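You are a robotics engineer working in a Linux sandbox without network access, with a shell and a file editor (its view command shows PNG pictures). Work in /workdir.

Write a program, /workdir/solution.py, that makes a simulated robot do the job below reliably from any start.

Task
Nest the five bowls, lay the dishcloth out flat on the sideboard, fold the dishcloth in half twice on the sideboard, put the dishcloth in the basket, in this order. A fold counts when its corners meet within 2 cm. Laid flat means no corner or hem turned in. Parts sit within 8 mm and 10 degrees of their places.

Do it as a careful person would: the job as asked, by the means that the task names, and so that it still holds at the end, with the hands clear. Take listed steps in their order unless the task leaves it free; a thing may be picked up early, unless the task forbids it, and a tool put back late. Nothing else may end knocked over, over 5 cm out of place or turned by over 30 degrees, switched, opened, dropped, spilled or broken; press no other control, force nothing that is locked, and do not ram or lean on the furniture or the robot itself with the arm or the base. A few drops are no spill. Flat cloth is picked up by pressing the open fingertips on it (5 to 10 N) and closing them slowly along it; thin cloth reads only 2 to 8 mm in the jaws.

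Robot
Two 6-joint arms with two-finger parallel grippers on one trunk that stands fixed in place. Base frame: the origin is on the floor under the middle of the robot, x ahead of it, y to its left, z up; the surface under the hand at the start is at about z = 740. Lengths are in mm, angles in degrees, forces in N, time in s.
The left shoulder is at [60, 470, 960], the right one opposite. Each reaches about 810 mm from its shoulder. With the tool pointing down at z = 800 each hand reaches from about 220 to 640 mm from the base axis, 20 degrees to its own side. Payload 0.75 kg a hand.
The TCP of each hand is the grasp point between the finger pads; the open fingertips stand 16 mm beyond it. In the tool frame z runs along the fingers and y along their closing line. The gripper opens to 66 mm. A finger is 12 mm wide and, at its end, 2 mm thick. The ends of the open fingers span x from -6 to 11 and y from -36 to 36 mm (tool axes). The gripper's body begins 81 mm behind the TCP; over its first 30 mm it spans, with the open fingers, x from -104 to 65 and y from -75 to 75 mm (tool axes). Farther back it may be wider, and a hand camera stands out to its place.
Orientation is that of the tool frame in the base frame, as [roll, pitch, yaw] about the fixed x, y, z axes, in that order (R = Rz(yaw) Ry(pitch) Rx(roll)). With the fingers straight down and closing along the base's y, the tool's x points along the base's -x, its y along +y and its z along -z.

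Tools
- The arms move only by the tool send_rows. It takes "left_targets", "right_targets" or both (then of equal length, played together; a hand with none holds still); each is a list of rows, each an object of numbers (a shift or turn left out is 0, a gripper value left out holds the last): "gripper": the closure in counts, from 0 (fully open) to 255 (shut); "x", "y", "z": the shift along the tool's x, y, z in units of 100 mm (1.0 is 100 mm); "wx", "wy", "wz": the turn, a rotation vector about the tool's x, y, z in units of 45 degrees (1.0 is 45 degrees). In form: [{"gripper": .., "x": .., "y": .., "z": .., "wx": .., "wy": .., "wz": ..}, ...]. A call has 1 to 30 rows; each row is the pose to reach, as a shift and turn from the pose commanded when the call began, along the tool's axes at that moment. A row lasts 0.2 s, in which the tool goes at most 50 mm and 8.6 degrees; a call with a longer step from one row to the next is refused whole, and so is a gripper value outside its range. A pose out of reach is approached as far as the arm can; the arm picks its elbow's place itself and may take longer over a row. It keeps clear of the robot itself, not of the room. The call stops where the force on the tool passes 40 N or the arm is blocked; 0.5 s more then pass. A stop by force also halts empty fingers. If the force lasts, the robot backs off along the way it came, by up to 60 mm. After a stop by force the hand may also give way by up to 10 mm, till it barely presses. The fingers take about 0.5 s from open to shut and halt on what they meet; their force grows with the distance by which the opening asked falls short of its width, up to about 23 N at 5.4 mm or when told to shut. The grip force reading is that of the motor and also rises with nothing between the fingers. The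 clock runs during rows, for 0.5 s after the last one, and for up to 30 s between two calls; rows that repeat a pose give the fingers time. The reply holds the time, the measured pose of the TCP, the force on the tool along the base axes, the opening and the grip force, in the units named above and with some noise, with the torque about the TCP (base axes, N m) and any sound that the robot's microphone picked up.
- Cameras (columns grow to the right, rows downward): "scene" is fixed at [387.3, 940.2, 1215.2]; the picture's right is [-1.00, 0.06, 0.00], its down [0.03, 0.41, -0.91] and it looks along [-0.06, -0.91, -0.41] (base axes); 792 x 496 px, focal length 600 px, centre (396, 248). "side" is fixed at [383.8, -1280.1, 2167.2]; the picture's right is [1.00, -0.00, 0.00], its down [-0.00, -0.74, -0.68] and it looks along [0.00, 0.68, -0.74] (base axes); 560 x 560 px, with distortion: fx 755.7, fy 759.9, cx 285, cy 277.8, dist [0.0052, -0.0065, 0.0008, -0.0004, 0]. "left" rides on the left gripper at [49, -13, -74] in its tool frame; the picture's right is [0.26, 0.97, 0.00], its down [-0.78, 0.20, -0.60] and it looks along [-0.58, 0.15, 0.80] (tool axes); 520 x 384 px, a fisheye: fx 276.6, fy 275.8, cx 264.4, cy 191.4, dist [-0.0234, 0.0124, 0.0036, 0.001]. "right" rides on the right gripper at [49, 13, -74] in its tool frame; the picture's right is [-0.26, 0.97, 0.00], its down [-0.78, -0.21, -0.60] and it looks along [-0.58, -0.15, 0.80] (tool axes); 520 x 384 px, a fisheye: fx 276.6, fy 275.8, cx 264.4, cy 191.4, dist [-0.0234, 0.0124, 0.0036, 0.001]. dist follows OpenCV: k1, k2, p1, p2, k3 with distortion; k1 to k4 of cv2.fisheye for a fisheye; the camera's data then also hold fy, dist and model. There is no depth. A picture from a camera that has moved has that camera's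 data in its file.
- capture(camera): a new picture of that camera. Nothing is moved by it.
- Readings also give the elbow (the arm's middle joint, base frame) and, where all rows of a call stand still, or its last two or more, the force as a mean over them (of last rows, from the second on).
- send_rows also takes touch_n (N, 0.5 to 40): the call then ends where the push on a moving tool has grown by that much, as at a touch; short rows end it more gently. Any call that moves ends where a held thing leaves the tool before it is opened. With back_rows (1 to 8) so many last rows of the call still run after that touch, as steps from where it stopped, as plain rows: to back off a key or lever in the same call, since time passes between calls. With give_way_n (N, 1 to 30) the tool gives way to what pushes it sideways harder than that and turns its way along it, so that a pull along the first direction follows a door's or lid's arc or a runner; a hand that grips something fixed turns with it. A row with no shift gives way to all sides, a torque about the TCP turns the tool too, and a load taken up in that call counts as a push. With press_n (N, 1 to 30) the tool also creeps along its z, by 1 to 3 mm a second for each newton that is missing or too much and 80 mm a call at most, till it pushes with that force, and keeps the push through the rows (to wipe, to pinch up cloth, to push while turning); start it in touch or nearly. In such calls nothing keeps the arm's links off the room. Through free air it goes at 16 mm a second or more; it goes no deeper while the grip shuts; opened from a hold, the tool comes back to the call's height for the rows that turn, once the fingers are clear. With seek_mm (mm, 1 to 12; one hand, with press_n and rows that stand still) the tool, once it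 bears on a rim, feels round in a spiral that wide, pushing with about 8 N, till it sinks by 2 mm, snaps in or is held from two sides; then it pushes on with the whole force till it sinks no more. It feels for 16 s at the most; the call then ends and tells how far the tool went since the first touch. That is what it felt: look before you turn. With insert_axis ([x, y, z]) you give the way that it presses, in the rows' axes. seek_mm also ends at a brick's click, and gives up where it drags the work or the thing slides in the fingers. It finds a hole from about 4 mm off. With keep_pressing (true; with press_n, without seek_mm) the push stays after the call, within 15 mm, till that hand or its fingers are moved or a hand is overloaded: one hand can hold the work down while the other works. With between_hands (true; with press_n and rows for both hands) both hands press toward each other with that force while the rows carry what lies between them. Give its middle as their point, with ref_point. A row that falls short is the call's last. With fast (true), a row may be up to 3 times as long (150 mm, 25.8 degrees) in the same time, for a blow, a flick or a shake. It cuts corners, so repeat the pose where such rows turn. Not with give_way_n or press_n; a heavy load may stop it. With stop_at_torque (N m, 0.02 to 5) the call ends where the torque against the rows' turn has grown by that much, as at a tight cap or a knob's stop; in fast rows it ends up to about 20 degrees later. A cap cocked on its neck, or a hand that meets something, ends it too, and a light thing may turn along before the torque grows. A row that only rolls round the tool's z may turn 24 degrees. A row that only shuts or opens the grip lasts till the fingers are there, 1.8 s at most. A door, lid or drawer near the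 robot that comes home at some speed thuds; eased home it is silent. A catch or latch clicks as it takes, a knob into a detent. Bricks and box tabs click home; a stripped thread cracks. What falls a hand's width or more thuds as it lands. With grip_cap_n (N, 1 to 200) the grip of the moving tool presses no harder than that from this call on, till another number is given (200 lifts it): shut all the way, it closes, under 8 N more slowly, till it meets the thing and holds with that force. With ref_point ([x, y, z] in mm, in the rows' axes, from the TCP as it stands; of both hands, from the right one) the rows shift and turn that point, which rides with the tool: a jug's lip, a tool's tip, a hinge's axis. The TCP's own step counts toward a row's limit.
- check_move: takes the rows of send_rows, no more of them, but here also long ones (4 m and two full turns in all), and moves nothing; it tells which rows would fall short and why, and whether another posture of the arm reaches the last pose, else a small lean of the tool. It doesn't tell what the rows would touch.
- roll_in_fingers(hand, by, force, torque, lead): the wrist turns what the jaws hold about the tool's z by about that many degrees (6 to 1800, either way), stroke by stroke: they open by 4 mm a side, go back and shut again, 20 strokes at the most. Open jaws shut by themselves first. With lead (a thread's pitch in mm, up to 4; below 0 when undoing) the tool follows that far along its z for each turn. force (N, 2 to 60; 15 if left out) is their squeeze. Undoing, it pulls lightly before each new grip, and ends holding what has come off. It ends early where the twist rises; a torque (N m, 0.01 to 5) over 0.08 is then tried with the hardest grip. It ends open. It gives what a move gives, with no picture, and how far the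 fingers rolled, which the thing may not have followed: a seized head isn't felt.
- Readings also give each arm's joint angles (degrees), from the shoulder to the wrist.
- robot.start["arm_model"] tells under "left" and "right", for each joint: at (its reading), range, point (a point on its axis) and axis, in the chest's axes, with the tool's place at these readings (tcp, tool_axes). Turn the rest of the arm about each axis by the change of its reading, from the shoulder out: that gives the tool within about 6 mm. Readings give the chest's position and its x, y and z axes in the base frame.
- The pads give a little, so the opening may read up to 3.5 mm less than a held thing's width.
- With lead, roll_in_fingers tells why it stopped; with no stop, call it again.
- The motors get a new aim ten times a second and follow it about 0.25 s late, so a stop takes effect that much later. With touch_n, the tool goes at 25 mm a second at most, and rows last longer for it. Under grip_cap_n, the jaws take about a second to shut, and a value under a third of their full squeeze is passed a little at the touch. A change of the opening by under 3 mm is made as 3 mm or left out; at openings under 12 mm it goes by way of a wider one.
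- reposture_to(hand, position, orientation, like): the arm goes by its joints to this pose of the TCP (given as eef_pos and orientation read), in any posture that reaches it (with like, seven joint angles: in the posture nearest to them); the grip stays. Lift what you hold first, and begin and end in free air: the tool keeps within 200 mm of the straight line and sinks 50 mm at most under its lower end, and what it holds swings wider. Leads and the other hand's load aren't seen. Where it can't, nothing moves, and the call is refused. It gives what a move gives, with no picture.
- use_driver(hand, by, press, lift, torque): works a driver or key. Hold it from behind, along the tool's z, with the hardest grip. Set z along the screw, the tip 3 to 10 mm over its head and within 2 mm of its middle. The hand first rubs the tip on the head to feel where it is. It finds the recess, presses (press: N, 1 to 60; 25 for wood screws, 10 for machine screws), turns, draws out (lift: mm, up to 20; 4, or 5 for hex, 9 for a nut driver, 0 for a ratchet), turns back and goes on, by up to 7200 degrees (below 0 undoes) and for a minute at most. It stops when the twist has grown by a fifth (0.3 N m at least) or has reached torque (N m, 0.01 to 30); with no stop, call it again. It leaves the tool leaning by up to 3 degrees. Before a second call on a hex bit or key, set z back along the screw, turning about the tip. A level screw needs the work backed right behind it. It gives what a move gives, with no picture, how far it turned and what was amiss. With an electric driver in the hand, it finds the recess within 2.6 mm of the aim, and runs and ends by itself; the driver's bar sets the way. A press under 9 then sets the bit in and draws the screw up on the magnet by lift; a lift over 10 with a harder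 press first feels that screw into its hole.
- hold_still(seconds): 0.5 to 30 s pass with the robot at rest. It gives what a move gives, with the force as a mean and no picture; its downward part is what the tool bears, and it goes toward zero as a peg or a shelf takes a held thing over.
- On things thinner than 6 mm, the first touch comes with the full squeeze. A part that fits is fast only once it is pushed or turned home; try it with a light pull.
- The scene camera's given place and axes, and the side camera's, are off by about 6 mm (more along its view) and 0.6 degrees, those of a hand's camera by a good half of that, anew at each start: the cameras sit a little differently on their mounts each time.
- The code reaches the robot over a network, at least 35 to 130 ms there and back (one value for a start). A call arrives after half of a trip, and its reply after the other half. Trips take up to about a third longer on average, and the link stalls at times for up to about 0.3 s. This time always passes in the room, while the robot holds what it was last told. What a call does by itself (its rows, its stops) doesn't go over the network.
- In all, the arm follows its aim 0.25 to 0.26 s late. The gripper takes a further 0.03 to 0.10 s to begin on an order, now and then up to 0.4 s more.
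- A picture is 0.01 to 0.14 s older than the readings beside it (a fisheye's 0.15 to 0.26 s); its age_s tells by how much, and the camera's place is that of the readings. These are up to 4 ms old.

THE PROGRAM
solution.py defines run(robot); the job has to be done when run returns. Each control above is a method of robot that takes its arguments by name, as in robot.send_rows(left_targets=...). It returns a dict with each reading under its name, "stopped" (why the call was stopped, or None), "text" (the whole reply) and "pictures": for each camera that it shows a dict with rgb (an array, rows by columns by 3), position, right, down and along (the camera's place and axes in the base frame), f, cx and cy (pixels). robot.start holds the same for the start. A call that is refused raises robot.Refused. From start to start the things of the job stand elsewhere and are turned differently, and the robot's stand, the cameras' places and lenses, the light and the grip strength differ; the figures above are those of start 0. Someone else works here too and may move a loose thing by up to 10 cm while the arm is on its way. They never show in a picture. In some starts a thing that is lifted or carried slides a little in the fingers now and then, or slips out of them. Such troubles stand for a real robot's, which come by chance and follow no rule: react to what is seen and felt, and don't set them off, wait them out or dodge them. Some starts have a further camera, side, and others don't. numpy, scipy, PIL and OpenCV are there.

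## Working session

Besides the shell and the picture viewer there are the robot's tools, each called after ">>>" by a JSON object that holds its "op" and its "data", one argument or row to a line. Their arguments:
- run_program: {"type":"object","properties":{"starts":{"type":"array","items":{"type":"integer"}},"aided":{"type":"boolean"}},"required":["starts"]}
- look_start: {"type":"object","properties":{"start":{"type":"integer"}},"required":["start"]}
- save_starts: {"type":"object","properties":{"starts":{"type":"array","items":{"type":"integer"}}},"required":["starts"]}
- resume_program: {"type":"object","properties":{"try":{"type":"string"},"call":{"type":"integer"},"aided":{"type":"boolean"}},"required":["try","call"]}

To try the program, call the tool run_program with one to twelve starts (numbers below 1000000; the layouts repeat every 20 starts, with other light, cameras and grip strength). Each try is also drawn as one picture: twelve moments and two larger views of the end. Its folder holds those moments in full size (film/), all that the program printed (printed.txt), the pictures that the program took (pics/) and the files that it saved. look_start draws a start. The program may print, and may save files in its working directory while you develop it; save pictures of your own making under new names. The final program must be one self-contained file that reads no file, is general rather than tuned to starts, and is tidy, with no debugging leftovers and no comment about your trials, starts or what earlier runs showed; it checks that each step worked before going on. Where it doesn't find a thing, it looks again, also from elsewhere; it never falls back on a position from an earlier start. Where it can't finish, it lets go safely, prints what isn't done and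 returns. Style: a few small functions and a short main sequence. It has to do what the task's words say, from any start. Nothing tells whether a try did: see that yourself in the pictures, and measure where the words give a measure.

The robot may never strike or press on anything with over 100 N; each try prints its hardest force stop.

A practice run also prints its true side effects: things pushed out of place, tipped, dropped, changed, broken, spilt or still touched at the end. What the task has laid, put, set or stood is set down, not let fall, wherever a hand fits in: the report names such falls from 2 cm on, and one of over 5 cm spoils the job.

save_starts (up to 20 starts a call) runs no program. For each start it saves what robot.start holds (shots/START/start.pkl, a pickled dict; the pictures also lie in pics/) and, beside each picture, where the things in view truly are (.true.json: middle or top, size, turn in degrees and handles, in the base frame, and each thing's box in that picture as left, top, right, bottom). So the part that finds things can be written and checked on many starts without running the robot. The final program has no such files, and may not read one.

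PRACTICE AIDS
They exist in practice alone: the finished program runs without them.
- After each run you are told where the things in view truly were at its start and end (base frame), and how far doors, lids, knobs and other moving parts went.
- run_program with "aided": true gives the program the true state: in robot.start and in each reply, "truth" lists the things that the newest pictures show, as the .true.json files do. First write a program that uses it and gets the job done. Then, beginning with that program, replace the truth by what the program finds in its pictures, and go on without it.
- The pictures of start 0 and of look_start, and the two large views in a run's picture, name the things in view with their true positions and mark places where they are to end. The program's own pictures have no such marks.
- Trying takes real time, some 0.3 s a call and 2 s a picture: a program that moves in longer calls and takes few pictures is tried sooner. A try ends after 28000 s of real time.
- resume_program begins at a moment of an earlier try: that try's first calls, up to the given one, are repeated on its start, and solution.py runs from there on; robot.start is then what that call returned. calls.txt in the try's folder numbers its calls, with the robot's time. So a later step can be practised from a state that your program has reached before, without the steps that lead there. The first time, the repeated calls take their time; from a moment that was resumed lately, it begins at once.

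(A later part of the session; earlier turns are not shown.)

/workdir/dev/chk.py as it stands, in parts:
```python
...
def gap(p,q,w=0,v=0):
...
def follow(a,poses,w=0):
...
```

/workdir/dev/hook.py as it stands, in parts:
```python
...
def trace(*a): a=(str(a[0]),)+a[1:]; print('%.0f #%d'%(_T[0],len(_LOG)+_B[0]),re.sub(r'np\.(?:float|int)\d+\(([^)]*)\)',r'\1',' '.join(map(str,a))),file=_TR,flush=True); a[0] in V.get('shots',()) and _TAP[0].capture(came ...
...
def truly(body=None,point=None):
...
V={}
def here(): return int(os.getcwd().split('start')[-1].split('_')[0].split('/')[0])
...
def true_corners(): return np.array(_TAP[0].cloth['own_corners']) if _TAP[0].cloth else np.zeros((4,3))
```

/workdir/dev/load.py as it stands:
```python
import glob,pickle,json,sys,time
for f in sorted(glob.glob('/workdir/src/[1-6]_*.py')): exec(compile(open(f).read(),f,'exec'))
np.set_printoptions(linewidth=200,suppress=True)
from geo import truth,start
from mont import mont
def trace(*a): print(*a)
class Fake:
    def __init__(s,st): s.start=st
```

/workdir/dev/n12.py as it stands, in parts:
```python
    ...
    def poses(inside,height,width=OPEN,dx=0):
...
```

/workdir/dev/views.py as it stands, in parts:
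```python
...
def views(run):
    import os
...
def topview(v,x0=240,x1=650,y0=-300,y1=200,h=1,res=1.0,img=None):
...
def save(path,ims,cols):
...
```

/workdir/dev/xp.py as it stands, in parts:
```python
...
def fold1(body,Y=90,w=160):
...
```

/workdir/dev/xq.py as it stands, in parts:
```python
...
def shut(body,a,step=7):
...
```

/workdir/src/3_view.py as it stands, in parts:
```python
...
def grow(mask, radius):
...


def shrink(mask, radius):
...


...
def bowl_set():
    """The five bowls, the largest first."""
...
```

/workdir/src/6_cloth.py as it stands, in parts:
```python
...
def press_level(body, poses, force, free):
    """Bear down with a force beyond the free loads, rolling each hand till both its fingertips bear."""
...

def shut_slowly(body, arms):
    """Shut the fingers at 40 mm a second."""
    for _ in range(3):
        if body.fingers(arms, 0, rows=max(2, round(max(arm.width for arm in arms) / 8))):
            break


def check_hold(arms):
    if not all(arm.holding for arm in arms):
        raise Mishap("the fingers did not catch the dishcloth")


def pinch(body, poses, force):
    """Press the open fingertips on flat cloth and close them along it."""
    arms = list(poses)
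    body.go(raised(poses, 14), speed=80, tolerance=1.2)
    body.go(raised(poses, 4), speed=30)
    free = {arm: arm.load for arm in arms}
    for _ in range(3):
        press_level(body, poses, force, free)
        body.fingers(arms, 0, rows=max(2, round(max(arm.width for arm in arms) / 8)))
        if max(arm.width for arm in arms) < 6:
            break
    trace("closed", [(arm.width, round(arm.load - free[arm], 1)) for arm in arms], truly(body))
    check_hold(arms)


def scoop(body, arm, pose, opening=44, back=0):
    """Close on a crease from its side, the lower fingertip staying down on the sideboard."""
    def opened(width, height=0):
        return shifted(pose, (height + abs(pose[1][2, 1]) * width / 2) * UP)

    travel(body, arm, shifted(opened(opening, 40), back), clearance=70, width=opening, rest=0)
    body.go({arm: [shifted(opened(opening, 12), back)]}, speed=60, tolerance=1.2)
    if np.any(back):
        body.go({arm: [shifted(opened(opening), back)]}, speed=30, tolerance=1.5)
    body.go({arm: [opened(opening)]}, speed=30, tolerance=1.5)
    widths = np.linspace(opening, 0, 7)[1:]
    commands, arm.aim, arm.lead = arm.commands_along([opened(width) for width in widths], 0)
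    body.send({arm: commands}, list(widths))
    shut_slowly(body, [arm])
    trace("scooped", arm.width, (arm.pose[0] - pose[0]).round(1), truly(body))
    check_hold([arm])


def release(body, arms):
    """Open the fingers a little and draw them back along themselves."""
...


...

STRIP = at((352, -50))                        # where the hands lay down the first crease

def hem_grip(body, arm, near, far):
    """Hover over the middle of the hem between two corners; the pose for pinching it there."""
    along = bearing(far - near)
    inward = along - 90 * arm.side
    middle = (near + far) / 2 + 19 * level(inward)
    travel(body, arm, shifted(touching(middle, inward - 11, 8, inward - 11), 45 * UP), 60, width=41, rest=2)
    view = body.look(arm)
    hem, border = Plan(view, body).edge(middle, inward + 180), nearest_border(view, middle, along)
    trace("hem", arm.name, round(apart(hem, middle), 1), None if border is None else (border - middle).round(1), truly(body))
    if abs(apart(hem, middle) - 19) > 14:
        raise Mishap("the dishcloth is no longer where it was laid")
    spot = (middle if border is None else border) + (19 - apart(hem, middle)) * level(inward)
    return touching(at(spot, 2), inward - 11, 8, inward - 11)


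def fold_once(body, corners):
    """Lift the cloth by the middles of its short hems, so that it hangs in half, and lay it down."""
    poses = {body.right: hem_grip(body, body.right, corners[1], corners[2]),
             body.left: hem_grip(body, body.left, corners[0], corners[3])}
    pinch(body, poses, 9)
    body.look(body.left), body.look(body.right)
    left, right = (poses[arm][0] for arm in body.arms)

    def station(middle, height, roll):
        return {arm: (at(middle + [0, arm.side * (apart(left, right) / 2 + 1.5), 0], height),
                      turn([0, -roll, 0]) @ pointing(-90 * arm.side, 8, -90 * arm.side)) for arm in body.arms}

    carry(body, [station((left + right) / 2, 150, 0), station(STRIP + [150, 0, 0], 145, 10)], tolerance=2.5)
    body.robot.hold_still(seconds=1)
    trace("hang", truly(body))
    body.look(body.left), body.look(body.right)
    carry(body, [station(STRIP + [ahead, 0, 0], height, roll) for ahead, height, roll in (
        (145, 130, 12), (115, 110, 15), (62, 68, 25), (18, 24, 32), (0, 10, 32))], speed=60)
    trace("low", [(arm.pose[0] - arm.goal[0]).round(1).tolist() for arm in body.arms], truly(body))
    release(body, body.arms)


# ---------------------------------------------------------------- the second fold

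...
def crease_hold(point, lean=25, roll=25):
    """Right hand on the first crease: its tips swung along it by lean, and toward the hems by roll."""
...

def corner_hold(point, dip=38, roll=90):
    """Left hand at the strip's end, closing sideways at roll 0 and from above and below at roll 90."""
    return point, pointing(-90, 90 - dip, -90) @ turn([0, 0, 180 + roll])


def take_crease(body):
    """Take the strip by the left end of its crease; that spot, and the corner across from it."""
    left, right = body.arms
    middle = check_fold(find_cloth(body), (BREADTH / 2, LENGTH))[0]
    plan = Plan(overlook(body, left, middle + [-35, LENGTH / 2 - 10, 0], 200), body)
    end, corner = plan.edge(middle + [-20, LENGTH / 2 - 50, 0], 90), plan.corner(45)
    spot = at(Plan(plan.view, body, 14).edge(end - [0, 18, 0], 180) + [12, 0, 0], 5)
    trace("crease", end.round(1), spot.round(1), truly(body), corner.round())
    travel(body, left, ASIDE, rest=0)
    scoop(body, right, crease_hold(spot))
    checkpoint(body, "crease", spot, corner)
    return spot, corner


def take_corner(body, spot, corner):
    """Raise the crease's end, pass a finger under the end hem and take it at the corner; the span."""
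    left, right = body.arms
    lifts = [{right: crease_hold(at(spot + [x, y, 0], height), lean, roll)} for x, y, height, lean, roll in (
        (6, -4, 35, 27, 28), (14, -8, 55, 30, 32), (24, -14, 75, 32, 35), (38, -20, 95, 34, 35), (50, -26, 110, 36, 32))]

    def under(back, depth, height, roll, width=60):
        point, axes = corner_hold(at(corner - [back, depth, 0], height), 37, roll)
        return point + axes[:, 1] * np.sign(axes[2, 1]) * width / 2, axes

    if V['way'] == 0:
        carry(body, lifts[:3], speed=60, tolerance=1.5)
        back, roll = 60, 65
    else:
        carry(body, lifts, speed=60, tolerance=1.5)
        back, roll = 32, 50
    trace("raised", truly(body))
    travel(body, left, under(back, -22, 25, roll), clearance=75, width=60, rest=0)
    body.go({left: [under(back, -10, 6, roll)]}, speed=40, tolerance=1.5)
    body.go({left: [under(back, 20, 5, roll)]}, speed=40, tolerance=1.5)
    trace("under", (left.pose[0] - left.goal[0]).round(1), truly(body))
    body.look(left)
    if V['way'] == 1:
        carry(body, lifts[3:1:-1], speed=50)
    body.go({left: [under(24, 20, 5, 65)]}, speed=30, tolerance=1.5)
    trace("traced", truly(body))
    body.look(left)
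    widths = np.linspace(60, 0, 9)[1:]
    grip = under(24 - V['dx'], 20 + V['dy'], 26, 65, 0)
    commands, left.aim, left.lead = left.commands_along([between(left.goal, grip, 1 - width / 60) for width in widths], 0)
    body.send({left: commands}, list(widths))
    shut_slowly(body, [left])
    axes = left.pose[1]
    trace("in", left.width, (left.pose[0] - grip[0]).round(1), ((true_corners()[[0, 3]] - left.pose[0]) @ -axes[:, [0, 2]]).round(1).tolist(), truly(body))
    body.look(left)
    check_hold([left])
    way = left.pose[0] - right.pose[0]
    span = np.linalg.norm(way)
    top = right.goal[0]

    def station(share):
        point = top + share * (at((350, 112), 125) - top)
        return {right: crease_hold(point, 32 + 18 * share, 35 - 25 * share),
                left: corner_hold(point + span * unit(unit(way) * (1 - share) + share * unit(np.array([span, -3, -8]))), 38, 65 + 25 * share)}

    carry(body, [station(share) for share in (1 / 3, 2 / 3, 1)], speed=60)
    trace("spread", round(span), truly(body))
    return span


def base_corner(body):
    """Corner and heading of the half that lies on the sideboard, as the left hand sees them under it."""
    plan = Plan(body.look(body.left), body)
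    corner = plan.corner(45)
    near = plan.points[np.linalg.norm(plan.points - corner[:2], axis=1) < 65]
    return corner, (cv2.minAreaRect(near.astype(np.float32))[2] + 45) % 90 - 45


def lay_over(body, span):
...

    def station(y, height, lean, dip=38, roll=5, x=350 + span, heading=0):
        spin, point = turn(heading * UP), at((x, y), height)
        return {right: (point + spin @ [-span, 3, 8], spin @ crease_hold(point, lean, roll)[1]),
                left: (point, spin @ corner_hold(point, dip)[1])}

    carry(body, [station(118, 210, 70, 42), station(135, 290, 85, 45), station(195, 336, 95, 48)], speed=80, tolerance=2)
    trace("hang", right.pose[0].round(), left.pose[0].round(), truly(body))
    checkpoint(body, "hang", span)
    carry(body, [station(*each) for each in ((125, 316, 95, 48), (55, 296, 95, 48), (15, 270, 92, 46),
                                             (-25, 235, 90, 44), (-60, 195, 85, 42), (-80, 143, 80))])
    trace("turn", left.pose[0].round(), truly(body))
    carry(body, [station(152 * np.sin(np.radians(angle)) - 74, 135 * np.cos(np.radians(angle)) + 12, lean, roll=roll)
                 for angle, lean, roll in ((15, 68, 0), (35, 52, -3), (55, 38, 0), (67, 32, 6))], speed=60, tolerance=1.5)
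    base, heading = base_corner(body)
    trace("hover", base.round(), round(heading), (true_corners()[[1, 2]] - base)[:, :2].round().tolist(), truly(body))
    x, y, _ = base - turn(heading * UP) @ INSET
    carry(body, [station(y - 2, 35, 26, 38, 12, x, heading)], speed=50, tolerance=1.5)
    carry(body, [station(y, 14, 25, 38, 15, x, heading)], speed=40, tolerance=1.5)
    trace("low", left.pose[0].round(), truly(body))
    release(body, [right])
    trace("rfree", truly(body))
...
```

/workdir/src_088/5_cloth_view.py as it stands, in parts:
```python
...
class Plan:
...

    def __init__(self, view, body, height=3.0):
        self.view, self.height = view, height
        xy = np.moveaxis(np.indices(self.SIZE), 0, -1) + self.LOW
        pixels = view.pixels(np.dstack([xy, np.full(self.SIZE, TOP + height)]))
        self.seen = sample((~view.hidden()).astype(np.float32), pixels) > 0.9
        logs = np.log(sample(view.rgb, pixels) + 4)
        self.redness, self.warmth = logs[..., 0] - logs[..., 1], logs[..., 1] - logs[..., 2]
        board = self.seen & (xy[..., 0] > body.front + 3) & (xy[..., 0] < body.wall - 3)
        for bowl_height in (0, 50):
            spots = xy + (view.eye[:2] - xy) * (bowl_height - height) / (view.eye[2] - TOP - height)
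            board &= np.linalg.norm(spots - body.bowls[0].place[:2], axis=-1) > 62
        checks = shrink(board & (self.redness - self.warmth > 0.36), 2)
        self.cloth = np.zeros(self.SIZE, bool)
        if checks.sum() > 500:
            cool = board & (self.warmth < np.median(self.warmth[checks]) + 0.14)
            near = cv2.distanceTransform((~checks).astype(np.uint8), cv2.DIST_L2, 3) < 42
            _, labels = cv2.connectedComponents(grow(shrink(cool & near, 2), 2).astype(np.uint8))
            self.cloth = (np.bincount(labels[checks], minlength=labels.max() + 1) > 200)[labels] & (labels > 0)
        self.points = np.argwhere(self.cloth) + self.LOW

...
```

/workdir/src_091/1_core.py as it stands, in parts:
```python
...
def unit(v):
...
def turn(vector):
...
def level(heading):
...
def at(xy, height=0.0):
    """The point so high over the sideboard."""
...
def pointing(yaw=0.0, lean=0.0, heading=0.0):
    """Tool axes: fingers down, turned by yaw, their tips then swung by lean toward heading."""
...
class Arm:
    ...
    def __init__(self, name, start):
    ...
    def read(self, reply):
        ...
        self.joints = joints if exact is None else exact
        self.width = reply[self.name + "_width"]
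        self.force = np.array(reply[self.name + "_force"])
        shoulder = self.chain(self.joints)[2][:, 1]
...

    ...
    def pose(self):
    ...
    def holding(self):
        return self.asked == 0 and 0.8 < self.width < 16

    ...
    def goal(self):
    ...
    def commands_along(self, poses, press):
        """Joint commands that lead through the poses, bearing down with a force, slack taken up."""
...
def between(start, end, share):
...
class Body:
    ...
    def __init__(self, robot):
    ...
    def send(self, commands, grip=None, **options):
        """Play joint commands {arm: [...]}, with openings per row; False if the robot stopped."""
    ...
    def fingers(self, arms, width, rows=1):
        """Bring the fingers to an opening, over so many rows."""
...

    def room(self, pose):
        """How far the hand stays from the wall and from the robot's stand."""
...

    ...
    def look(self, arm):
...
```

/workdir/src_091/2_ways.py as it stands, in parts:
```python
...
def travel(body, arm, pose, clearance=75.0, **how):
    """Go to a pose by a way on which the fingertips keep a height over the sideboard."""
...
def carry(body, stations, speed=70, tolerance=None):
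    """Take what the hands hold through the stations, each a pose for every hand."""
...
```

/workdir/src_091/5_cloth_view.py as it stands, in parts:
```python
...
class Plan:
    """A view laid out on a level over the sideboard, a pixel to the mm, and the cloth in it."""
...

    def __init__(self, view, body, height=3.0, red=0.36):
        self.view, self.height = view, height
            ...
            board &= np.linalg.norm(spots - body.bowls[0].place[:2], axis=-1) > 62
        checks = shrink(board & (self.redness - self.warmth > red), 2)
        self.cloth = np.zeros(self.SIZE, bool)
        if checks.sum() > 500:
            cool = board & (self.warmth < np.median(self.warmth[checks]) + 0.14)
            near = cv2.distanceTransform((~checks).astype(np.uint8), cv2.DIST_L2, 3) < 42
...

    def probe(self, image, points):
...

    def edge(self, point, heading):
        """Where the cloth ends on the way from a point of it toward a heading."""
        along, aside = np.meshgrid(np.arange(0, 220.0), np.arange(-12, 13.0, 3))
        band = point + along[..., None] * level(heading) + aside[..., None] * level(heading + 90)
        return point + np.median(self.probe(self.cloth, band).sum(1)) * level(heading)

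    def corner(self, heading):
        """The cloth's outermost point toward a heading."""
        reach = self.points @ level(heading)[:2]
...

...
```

```bash
cd /workdir; cat > solution.py <<'E'
import numpy as np
def run(robot):
    out=open('trace.txt','w')
    def go(ws):
        rows=[dict(gripper=float(255*(1-w/66))) if w is not None else dict(x=0) for w in ws]
        r=robot.send_rows(left_targets=rows,right_targets=rows); dt=r['t']-T[0]; T[0]=r['t']
        return r,'%.1fs %.1f/%.1f f%.0f/%.0f%s'%(dt,r['left_width'],r['right_width'],r['left_gripper_force'],r['right_gripper_force'],' STOP' if r['stopped'] else '')
    T=[0]
    for name,seq in (('A',(32.8,24.6,16.4,8.2,0)),('B',(34,27,20,13,0,0))):
        for k in range(7):
            go([41]); r,s=go(seq); line=[name,s]
            if max(r['left_width'],r['right_width'])>1: line+=['|0|',go([0,0])[1]]
            if k==0: line+=['|1.2|',go([1.2])[1],'|0|',go([0])[1],'|4|',go([4])[1],'|2|',go([2])[1],'|8|',go([8])[1],'|6.5|',go([6.5])[1]]
            print(*line,file=out,flush=True)
E
python3 - <<'E'
import re,pickle,glob
o=[]
for r in sorted(glob.glob('/workdir/runs/09[02]_start*')):
    t=open(r+'/trace.txt').read(); p=re.findall(r'#(\d+) press (.*)',t)
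    if not p: continue
    log=pickle.load(open(r+'/log.pkl','rb'))[0]; n=int(p[0][0]); a,b=log[n-1][2],log[n][2]
    o.append('%.1f:%.0f/%.0f'%(b['t']-a['t'],b['right_width'],b['left_width']))
print(*o)
E
```

```text
2.5:2/2 7.4:2/3 1.9:16/17 2.6:2/2 2.8:2/3 2.2:2/2 7.3:7/2 7.2:2/8 2.4:2/2 6.7:6/6 2.4:12/8 6.8:5/2 2.0:16/16 2.7:2/2 7.2:7/2 7.0:2/2 7.2:6/2 7.2:7/8 2.6:2/2 2.6:2/2 2.6:2/2 2.2:2/2 7.1:8/2
```

>>> {"op": "run_program", "data": {
  "starts": [136],
  "aided": true
}}

```text
start 136: the program ran to its end; ended at 54 s after 40 calls; force stops 0; side effects: none; picture: runs/093_start136/film.png
truly, at the start (base frame, mm): blue prep bowl middle [324.0, 319.0, 765.0], turned -90.0 degrees; green prep bowl middle [577.0, 352.0, 763.0], turned -91.0 degrees; yellow prep bowl middle [469.0, 342.0, 761.0], turned -87.0 degrees; orange prep bowl middle [527.0, 145.0, 759.0], turned -78.0 degrees; red prep bowl middle [474.0, 245.0, 757.0], turned -107.0 degrees; dishcloth middle [417.0, -27.0, 753.0], its own corners [[337.0, 77.0, 741.0], [332.0, -116.0, 741.0], [520.0, -131.0, 751.0], [513.0, 61.0, 741.0]], 40% lying open; sideboard top [448.0, -30.0, 740.0], turned 90.0 degrees; cloth basket top [440.0, -355.0, 744.0], turned -90.0 degrees; basket middle [440.0, -355.0, 762.0], turned -90.0 degrees
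truly, at the end (base frame, mm): blue prep bowl middle [324.0, 319.0, 765.0], turned -90.0 degrees; green prep bowl middle [577.0, 352.0, 763.0], turned -91.0 degrees; yellow prep bowl middle [469.0, 342.0, 761.0], turned -87.0 degrees; orange prep bowl middle [527.0, 145.0, 759.0], turned -78.0 degrees; red prep bowl middle [474.0, 245.0, 757.0], turned -107.0 degrees; dishcloth middle [417.0, -27.0, 753.0], its own corners [[337.0, 77.0, 741.0], [332.0, -116.0, 741.0], [520.0, -131.0, 751.0], [513.0, 61.0, 741.0]], 40% lying open; sideboard top [448.0, -30.0, 740.0], turned 90.0 degrees; cloth basket top [440.0, -355.0, 744.0], turned -90.0 degrees; basket middle [440.0, -355.0, 762.0], turned -90.0 degrees
```

```bash
cd /workdir && cat runs/093_start136/trace.txt
```

```text
A 1.8s 0.0/0.0 f24/25 |1.2| 0.7s 0.0/0.0 f24/24 |0| 0.8s 0.0/0.0 f24/24 |4| 0.9s 3.9/3.9 f0/0 |2| 1.8s 1.2/1.2 f0/0 |8| 1.0s 8.2/8.2 f0/0 |6.5| 0.7s 8.2/8.2 f0/0
A 2.0s 0.0/0.0 f24/25
A 1.8s 0.0/0.0 f25/25
A 1.8s 0.0/0.0 f26/22
A 1.6s 0.0/0.0 f22/24
A 1.7s 0.0/0.0 f26/25
A 1.5s 0.0/0.0 f25/24
B 2.0s 0.0/0.0 f23/24 |1.2| 0.7s 0.0/0.0 f23/25 |0| 0.8s 0.0/0.0 f24/25 |4| 0.9s 3.9/3.9 f0/0 |2| 1.8s 1.2/2.0 f0/0 |8| 0.9s 8.2/7.8 f0/0 |6.5| 0.8s 8.2/7.8 f0/0
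B 1.9s 0.0/0.0 f24/25
B 1.9s 0.0/0.0 f24/25
B 2.8s 0.0/0.0 f25/25
B 2.1s 0.0/0.0 f25/25
B 2.1s 0.0/0.0 f24/23
B 2.0s 0.0/0.0 f25/25
```

```bash
cd /workdir && for s in 124 125 126 127 130 131 138 140 141 144; do grep -h -m1 ' crease ' runs/092_start$s/trace.txt | sed -e 's/.* crease//' -e 's/ NR.*open [0-9.]*//' -e 's/GAPS\(.*\] \)\[.*\] NL/\1 NL/' | tr -s ' '; done; grep -h '!!' runs/092_start140/trace.txt | cut -c1-200;  cd dev; python3 - <<'E'
from views import *
import re
ims=[]
for s in (140,141,125,138):
    vs,log=views('092_start%d'%s); t=open('/workdir/runs/092_start%d/trace.txt'%s).read(); n=int(re.search(r'#(\d+) crease',t)[1])
    v=[v for v in vs if v.rec[0]<=n][-1]
    st=pickle.load(open('/workdir/runs/092_start%d/fold1.pkl'%s,'rb'))
    class B: front=st['front']; wall=st['wall']; bowls=bowl_set()
    for b,p in zip(B.bowls,st['bowls']): b.place=p
    p=Plan(v,B); tv=topview(v,300,520,-20,180,3,0.5)
    m=p.cloth[101:321,541:741][::-1,::-1]; m=cv2.resize(m.astype(np.uint8),None,fx=2,fy=2,interpolation=0); tv=np.ascontiguousarray(tv)
    cv2.drawContours(tv,cv2.findContours(m,cv2.RETR_LIST,cv2.CHAIN_APPROX_NONE)[0],-1,(0,255,0),1); ims.append(tv)
save('../v/a.jpg',ims,4)
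E
```

```text
 [390.5 129. 740. ] [348. 111. 745.] | [3, -3, 1] NL [466, 133, 741] [473. 135. 743.]
 [397. 128. 740.] [355. 110. 745.] | [2, 1, 2] NL [473, 128, 741] [481. 131. 743.]
 [393.7 129. 740. ] [347. 111. 745.] | [2, -1, 1] NL [463, 137, 741] [471. 135. 743.]
 [395.4 128. 740. ] [344. 110. 745.] | [1, 1, 2] NL [462, 132, 741] [469. 135. 743.]
 [395.2 128. 740. ] [351. 110. 745.] | [1, -1, 1] NL [474, 134, 741] [475. 134. 743.]
 [392.4 127. 740. ] [350. 109. 745.] | [3, 2, 2] NL [472, 126, 741] [476. 130. 743.]
 [394.2 129. 740. ] [348. 111. 745.] | [0, 3, 2] NL [474, 129, 741] [474. 135. 743.]
 [392.7 134. 740. ] [351. 116. 745.] | [1, 1, 2] NL [474, 131, 741] [478. 137. 743.]
 [388.5 127. 740. ] [337. 109. 745.] | [3, -1, 1] NL [463, 135, 741] [470. 131. 743.]
 [393.8 127. 740. ] [350. 109. 745.] | [6, -7, 2] NL [465, 134, 741] [473. 132. 743.]
405 #293 !! send_rows stopped in row 2 (left hand): the force on the tool passed its limit at 40 N (the readings are from after the stop); the commanded pose is now the measured one
```

View /workdir/v/a.jpg

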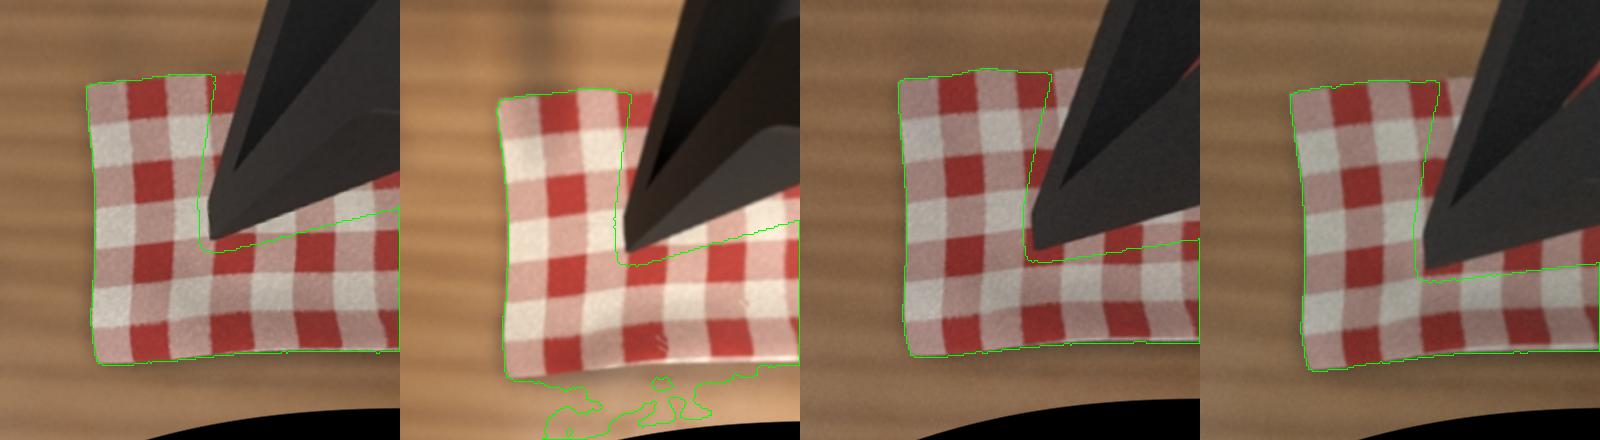

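```bash
cd /workdir && sed -n '/ raised/,/ spread/p' runs/092_start140/trace.txt | cut -c1-110; cd dev; cat > pl.py <<'E'
from views import *
import re
def board(run,name='fold1'):
    st=pickle.load(open('/workdir/runs/%s/%s.pkl'%(run,name),'rb'))
    class B: front=st['front']; wall=st['wall']; bowls=bowl_set()
    for b,p in zip(B.bowls,st['bowls']): b.place=p
    return B
def view_before(run,label,k=0):
    vs,log=views(run); t=open('/workdir/runs/%s/trace.txt'%run).read(); n=int(re.findall(r'#(\d+) '+label,t)[k])
    return [v for v in vs if v.rec[0]<=n][-1]
E
python3 - <<'E'
from pl import *
for s in (141,140,138,125):
    r='092_start%d'%s; p=Plan(view_before(r,'crease'),board(r)); c=shrink(p.cloth,5)&(np.indices(p.SIZE)[0]>150); d=p.redness-p.warmth
    print(s,'checks',np.median(p.warmth[c&(d>0.36)]).round(2),'pink',np.percentile(p.warmth[c&(d>0.11)&(d<0.3)],[5,50,95]).round(2),'white',np.percentile(p.warmth[c&(d<0.08)],[5,50,95]).round(2),'d',np.percentile(d[c],[5,20,30,50,70,80]).round(2),
      'wood',np.percentile(p.warmth[105:128,580:700],[5,50,95]).round(2),np.percentile(d[105:128,580:700],[5,50,95]).round(2))
E
```

```text
389 #280 raised | GAPS [-1, 1, 2] [-1, 5, 2] NL [479, 135, 741] NR [468, -226, 741] top 820 open 0.48
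402 #290 under [ 2.1 -0.2  1.3] | GAPS [0, 0, 3] [0, 4, 2] NL [479, 138, 741] NR [467, -223, 741] top 826 open
405 #293 !! send_rows stopped in row 2 (left hand): the force on the tool passed its limit at 40 N (the readin
405 #293 traced | GAPS [0, 0, 4] [-1, 5, 2] NL [480, 138, 742] NR [467, -223, 741] top 827 open 0.48
408 #297 in 2.4 [-4.8 -0.3 -4.6] [[35.7, 21.1], [35.3, 22.6]] | GAPS [2, -2, 5] [0, 5, 2] NL [489, 140, 755] N
412 #302 spread 104 | GAPS [3, -5, 9] [-2, 4, 2] NL [474, 132, 853] NR [475, -174, 741] top 865 open 0.42
141 checks 0.12 pink [0.09 0.1  0.11] white [0.09 0.1  0.1 ] d [-0.03  0.01  0.1   0.14  0.21  0.5 ] wood [0.23 0.27 0.34] [-0.06 -0.03 -0.  ]
140 checks 0.09 pink [0.07 0.07 0.08] white [0.06 0.07 0.07] d [-0.02  0.03  0.13  0.15  0.26  0.63] wood [0.   0.3  0.32] [-0.06 -0.04  0.  ]
138 checks 0.08 pink [0.05 0.06 0.08] white [0.05 0.06 0.07] d [-0.04 -0.01  0.08  0.13  0.18  0.48] wood [0.   0.31 0.33] [-0.09 -0.07  0.  ]
125 checks 0.07 pink [0.05 0.06 0.07] white [0.04 0.05 0.06] d [-0.    0.03  0.13  0.16  0.25  0.6 ] wood [0.   0.28 0.31] [-0.05 -0.02  0.  ]
```

```bash
cd /workdir && python3 - <<'E'
p='src/1_core.py'; s=open(p).read()
s=s.replace('''        self.width = reply[self.name + "_width"]
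''','''        self.width, self.squeeze = reply[self.name + "_width"], reply[self.name + "_gripper_force"]
''')
s=s.replace("return self.asked == 0 and 0.8 < self.width < 16","return self.asked == 0 and 0.8 < self.width < 16 and self.squeeze > 8")
s=s.replace('''    def room(self, pose):''','''    def shut(self, arms):
        """Shut the fingers, and repeat the order to those that do not squeeze yet."""
        for _ in range(4):
            self.fingers(arms, 0)
            arms = [arm for arm in arms if arm.squeeze < 14]
            if not arms:
                break

    def room(self, pose):''')
open(p,'w').write(s)

p='src/5_cloth_view.py'; s=open(p).read()
s=s.replace("def __init__(self, view, body, height=3.0, red=0.36):","def __init__(self, view, body, height=3.0):")
s=s.replace("self.redness - self.warmth > red)","self.redness - self.warmth > 0.36)")
s=s.replace("np.median(self.warmth[checks]) + 0.14","np.median(self.warmth[checks]) + 0.12")
old=s[s.index('    def edge(self'):s.index('    def corner(self')]
new='''    def edge(self, point, heading):
        """Where the cloth's red and pink checks end on the way from a point of it toward a heading."""
        along, aside = np.meshgrid(np.arange(0, 220.0), np.arange(-20, 21.0, 2))
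        band = point + along[..., None] * level(heading) + aside[..., None] * level(heading + 90)
        dyed = self.probe(self.cloth & grow(shrink(self.redness - self.warmth > 0.07, 2), 2), band) > 0.5
        return point + (np.percentile((dyed * along).max(1), 75) + 0.5) * level(heading)

'''
s=s.replace(old,new); open(p,'w').write(s)

p='src/6_cloth.py'; s=open(p).read()
old=s[s.index('def shut_slowly'):s.index('def check_hold')]; s=s.replace(old,'')
old=s[s.index('''    for _ in range(3):
        press_level'''):s.index('    trace("closed"')]
new='''    for _ in range(3):
        press_level(body, poses, force, free)
        width = max(arm.width for arm in arms)
        if width < 18 or body.fingers(arms, 13, rows=round((width - 13) / 9)):
            break
    body.shut(arms)
'''
s=s.replace(old,new)
s=s.replace("    shut_slowly(body, [arm])\n","    body.shut([arm])\n")
s=s.replace("inward - 11","inward - SKEW").replace('''STRIP = at((352, -50)) ''','''SKEW = 7                                      # of the pinch, so that the halves hang without a lateral offset
STRIP = at((352, -50)) ''')
s=s.replace('''    body.look(body.left), body.look(body.right)
''','')
old=s[s.index('    carry(body, [station(STRIP + [ahead'):s.index('# ---------------------------------------------------------------- the second fold')]
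new='''    way = [station(STRIP + [ahead, 0, 0], height, roll) for ahead, height, roll in (
        (145, 130, 12), (115, 110, 15), (62, 68, 25), (36, 44, 30), (18, 24, 32), (0, 10, 32))]
    if V['high']:
        carry(body, way[:4], speed=60)
        release(body, [body.right])
        carry(body, [{body.left: poses[body.left]} for poses in way[4:]], speed=50)
        release(body, [body.left])
    else:
        carry(body, way, speed=60)
        release(body, body.arms)


'''
s=s.replace(old,new)
old=s[s.index('def corner_hold'):s.index('def take_crease')]
new='''def corner_hold(point, dip=38, slope=0):
    """Left hand at the strip's end, closing from above and below on a hem that slopes up to the crease."""
    return point, turn([0, slope, 0]) @ pointing(180, 90 - dip, -90)


'''
s=s.replace(old,new)
old=s[s.index('def take_corner'):s.index('def base_corner')]
new='''def take_corner(body, spot, corner):
    """Raise the crease's end, pass a finger under the end hem and take it at the corner; the span."""
    left, right = body.arms
    lifts = [{right: crease_hold(at(spot + [x, y, 0], height), lean, roll)} for x, y, height, lean, roll in (
        (6, -4, 35, 27, 15), (14, -8, 55, 30, 5), (24, -14, 75, 32, V['roll']), (38, -20, 95, 34, V['roll']), (48, -25, 108, 36, V['roll']))]

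    def under(back, depth, height, width=60):
        point, axes = corner_hold(at(corner - [back, depth, 0], height), 44, 30)
        return point + axes[:, 1] * np.sign(axes[2, 1]) * width / 2, axes

    carry(body, lifts, speed=60, tolerance=1.5)
    trace("raised", truly(body))
    travel(body, left, under(34, -22, 25), clearance=75, width=60, rest=0)
    body.go({left: [under(34, -10, 10)]}, speed=40, tolerance=1.5)
    body.go({left: [under(34, 20, 8)]}, speed=40, tolerance=1.5)
    trace("under", (left.pose[0] - left.goal[0]).round(1), truly(body))
    carry(body, lifts[3:1:-1], speed=50)
    body.go({left: [under(28, 20, 8)]}, speed=30, tolerance=1.5)
    trace("traced", truly(body))
    body.look(left)
    widths = np.linspace(60, 0, 9)[1:]
    grip = under(16, 26, 28, 0)
    commands, left.aim, left.lead = left.commands_along([between(left.goal, grip, 1 - width / 60) for width in widths], 0)
    body.send({left: commands}, list(widths))
    body.shut([left])
    axes = left.pose[1]
    trace("in", left.width, (left.pose[0] - grip[0]).round(1), ((true_corners()[[0, 3]] - left.pose[0]) @ -axes[:, [0, 2]]).round(1).tolist(), truly(body))
    body.look(left)
    check_hold([left])
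    top, span = right.goal[0], np.linalg.norm(left.pose[0] - right.pose[0]) + 2
    way = unit(left.pose[0] - right.pose[0])

    def station(share):
        point = top + share * (at((350, 112), 125) - top)
        return {right: crease_hold(point, 32 + 18 * share, V['roll'] + share * (V['hang'] - V['roll'])),
                left: corner_hold(point + span * unit(way + share * (unit([span, -3, -8]) - way)), 44 - 6 * share, 30 * (1 - share))}

    carry(body, [station(share) for share in (1 / 3, 2 / 3, 1)], speed=60)
    trace("spread", round(span), truly(body))
    return span


'''
s=s.replace(old,new)
s=s.replace("def station(y, height, lean, dip=38, roll=5, x=350 + span, heading=0):","def station(y, height, lean, dip=38, roll=V['hang'], x=350 + span, heading=0):")
s=s.replace("135 * np.cos(np.radians(angle)) + 12, lean, roll=roll)","135 * np.cos(np.radians(angle)) + 12, lean, roll=min(roll, V['hang']) if lean > 30 else 6)")
s=s.replace("((15, 68, 0), (35, 52, -3), (55, 38, 0), (67, 32, 6))","((15, 68, 0), (35, 52, -3), (55, 38, 0), (67, 32, 6))")
open(p,'w').write(s)
E
cat > dev/n21.py <<'E'
def vary(robot):
    k=here()
    V.update(high=k%2,hang=(5,28)[k//2%2],roll=-3,shots=('hang','in','crease'),deep=20,low=4,lean=45,open=40,back=30)
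    trace('V',dict(high=V['high'],hang=V['hang']))
E
cd dev; cat > t17.py <<'E'
from chk import *
spot=at((351,111),5); corner=at((472,133))
print(abs(corner_hold(corner)[1]-pointing(-90,52,-90)@turn([0,0,270])).max())
lifts=[crease_hold(at(spot+[x,y,0],h),lean,roll) for x,y,h,lean,roll in ((0,0,5,25,25),(6, -4, 35, 27, 15), (14, -8, 55, 30, 5), (24, -14, 75, 32, -3), (38, -20, 95, 34, -3), (48, -25, 108, 36, -3))]
def under(back, depth, height, width=60):
    point, axes = corner_hold(at(corner - [back, depth, 0], height), 44, 30)
    return point + axes[:, 1] * np.sign(axes[2, 1]) * width / 2, axes
follow(R,lifts)
A=[under(34,-22,75),under(34,20,8),under(28,20,8)]
follow(L,A,60); print([gap(lifts[5],p,0,60) for p in A],gap(lifts[3],A[2],0,60)); print(A[2][1].round(2))
grip=under(16,26,28,0); follow(L,[grip]); top=lifts[3][0]; way=grip[0]-top; span=np.linalg.norm(way); way=unit(way); print(span)
for hang in (5,28):
  def station(share):
    point = top + share * (at((350, 112), 125) - top)
    return crease_hold(point, 32 + 18 * share, -3+(hang+3) * share),corner_hold(point + span * unit(way + share * (unit([span, -3, -8])-way)), 44-6*share, 30*(1-share))
  S=[station(s) for s in (0,1/3,2/3,1)]
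  def st2(y, height, lean, dip=38, roll=hang, x=350 + span):
    point=at((x,y),height); return crease_hold(point+[-span,3,8],lean,roll),corner_hold(point,dip)
  S+=[st2(*e) for e in ((118, 210, 70, 42),(135, 290, 85, 45),(195, 336, 95, 48),(125, 316, 95, 48), (55, 296, 95, 48), (-25, 235, 90, 44), (-80, 143, 80),(-35,142,68,38,0))]
  follow(R,[s[0] for s in S]); print([gap(*s) for s in S])
E
python3 t17.py
```

```text
2.0
r [351. 111.   5.] [ 68.  56.  64. -28.  30.   2.] step 0 low 24 x 215 385 slab 242
r [357. 107.  35.] [ 63.  53.  64.  -3.  33. -24.] step 3 low 58 x 253 408 slab 253
r [365. 103.  55.] [ 58.  52.  61.  18.  40. -44.] step 2 low 79 x 280 433 slab 280
r [375.  97.  75.] [ 54.  53.  55.  28.  50. -54.] step 1 low 98 x 304 456 slab 304
r [389.  91.  95.] [ 52.  52.  55.  31.  51. -57.] step 0 low 117 x 318 470 slab 318
r [399.  86. 108.] [ 50.  50.  56.  33.  51. -59.] step 0 low 128 x 328 480 slab 375
l [449. 134.  94.] [  21.   43.   82.   59.   72. -171.] step 0 low 76 x 383 574 slab 415
l [449.  92.  27.] [  25.   54.   75.   62.   67. -173.] step 1 low 9 x 383 574 slab 383
l [455.  92.  27.] [  25.   55.   73.   62.   68. -172.] step 0 low 9 x 389 580 slab 389
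[(55, 319), (56, 301), (56, 303)] (29, 285)
[[ 0.87  0.36 -0.35]
 [-0.   -0.69 -0.72]
 [-0.5   0.62 -0.6 ]]
l [456. 107.  28.] [  23.   54.   75.   61.   68. -173.] step 0 low 13 x 390 581 slab 390
94.18067742376883
r [375.  97.  75.] [ 54.  53.  55.  28.  50. -54.] step 0 low 98 x 304 456 slab 304
r [367. 102.  92.] [ 55.  48.  65.  35.  40. -60.] step 1 low 110 x 292 442 slab 292
r [358. 107. 108.] [ 56.  43.  73.  44.  31. -68.] step 1 low 116 x 278 430 slab 280
r [350. 112. 125.] [ 57.  40.  79.  58.  24. -80.] step 2 low 121 x 265 418 slab 268
r [350. 121. 218.] [  55.   33.   86.  103.   28. -120.] step 5 low 181 x 265 418 slab None
r [350. 138. 298.] [  55.   31.   83.  121.   34. -132.] step 2 low 238 x 265 418 slab None
r [350. 198. 344.] [  59.   41.   65.  128.   33. -133.] step 2 low 267 x 265 418 slab None
r [350. 128. 324.] [  54.   31.   87.  135.   44. -143.] step 3 low 247 x 265 418 slab None
r [350.  58. 304.] [  49.   24.  103.  135.   54. -148.] step 2 low 227 x 265 418 slab None
r [350. -22. 243.] [  40.   22.  118.  129.   63. -154.] step 2 low 176 x 265 418 slab None
r [350. -77. 151.] [  33.   28.  125.  123.   64. -162.] step 1 low 98 x 265 418 slab 265
r [350. -32. 150.] [  39.   26.  114.  108.   48. -143.] step 2 low 117 x 275 425 slab 275
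[(36, 298), (36, 301), (45, 306), (57, 312), (72, 339), (74, 356), (75, 364), (75, 364), (75, 364), (75, 363), (74, 359), (71, 338)]
r [375.  97.  75.] [ 54.  53.  55.  28.  50. -54.] step 0 low 98 x 304 456 slab 304
r [367. 102.  92.] [ 57.  45.  71.  27.  30. -52.] step 2 low 107 x 277 431 slab 279
r [358. 107. 108.] [ 61.  40.  81.  13.  13. -35.] step 4 low 108 x 250 405 slab 252
r [350. 112. 125.] [ 66.  38.  87. -86.   9.  68.] step 15 low 109 x 204 378 slab 227
r [350. 121. 218.] [  65.   30.   92. -161.   16.  151.] step 12 low 174 x 204 378 slab None
r [350. 138. 298.] [  65.   28.   89. -169.   23.  165.] step 2 low 236 x 204 378 slab None
r [350. 198. 344.] [  68.   37.   71. -162.   23.  162.] step 2 low 268 x 204 378 slab None
r [350. 128. 324.] [  65.   27.   93. -173.   34.  173.] step 3 low 248 x 204 378 slab None
r [350.  58. 304.] [  60.   20.  110. -180.   44.  180.] step 2 low 228 x 204 378 slab None
r [350. -22. 243.] [  53.   17.  127. -189.   54.  182.] step 2 low 176 x 204 378 slab None
r [350. -77. 151.] [  47.   24.  136. -195.   62.  177.] step 1 low 95 x 204 378 slab 227
r [350. -32. 150.] [  39.   26.  114. -252.   48.  217.] step 6 low 117 x 275 425 slab 275
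[(36, 298), (47, 312), (61, 323), (74, 331), (75, 354), (75, 368), (75, 375), (75, 375), (75, 375), (75, 374), (75, 371), (71, 338)]
```

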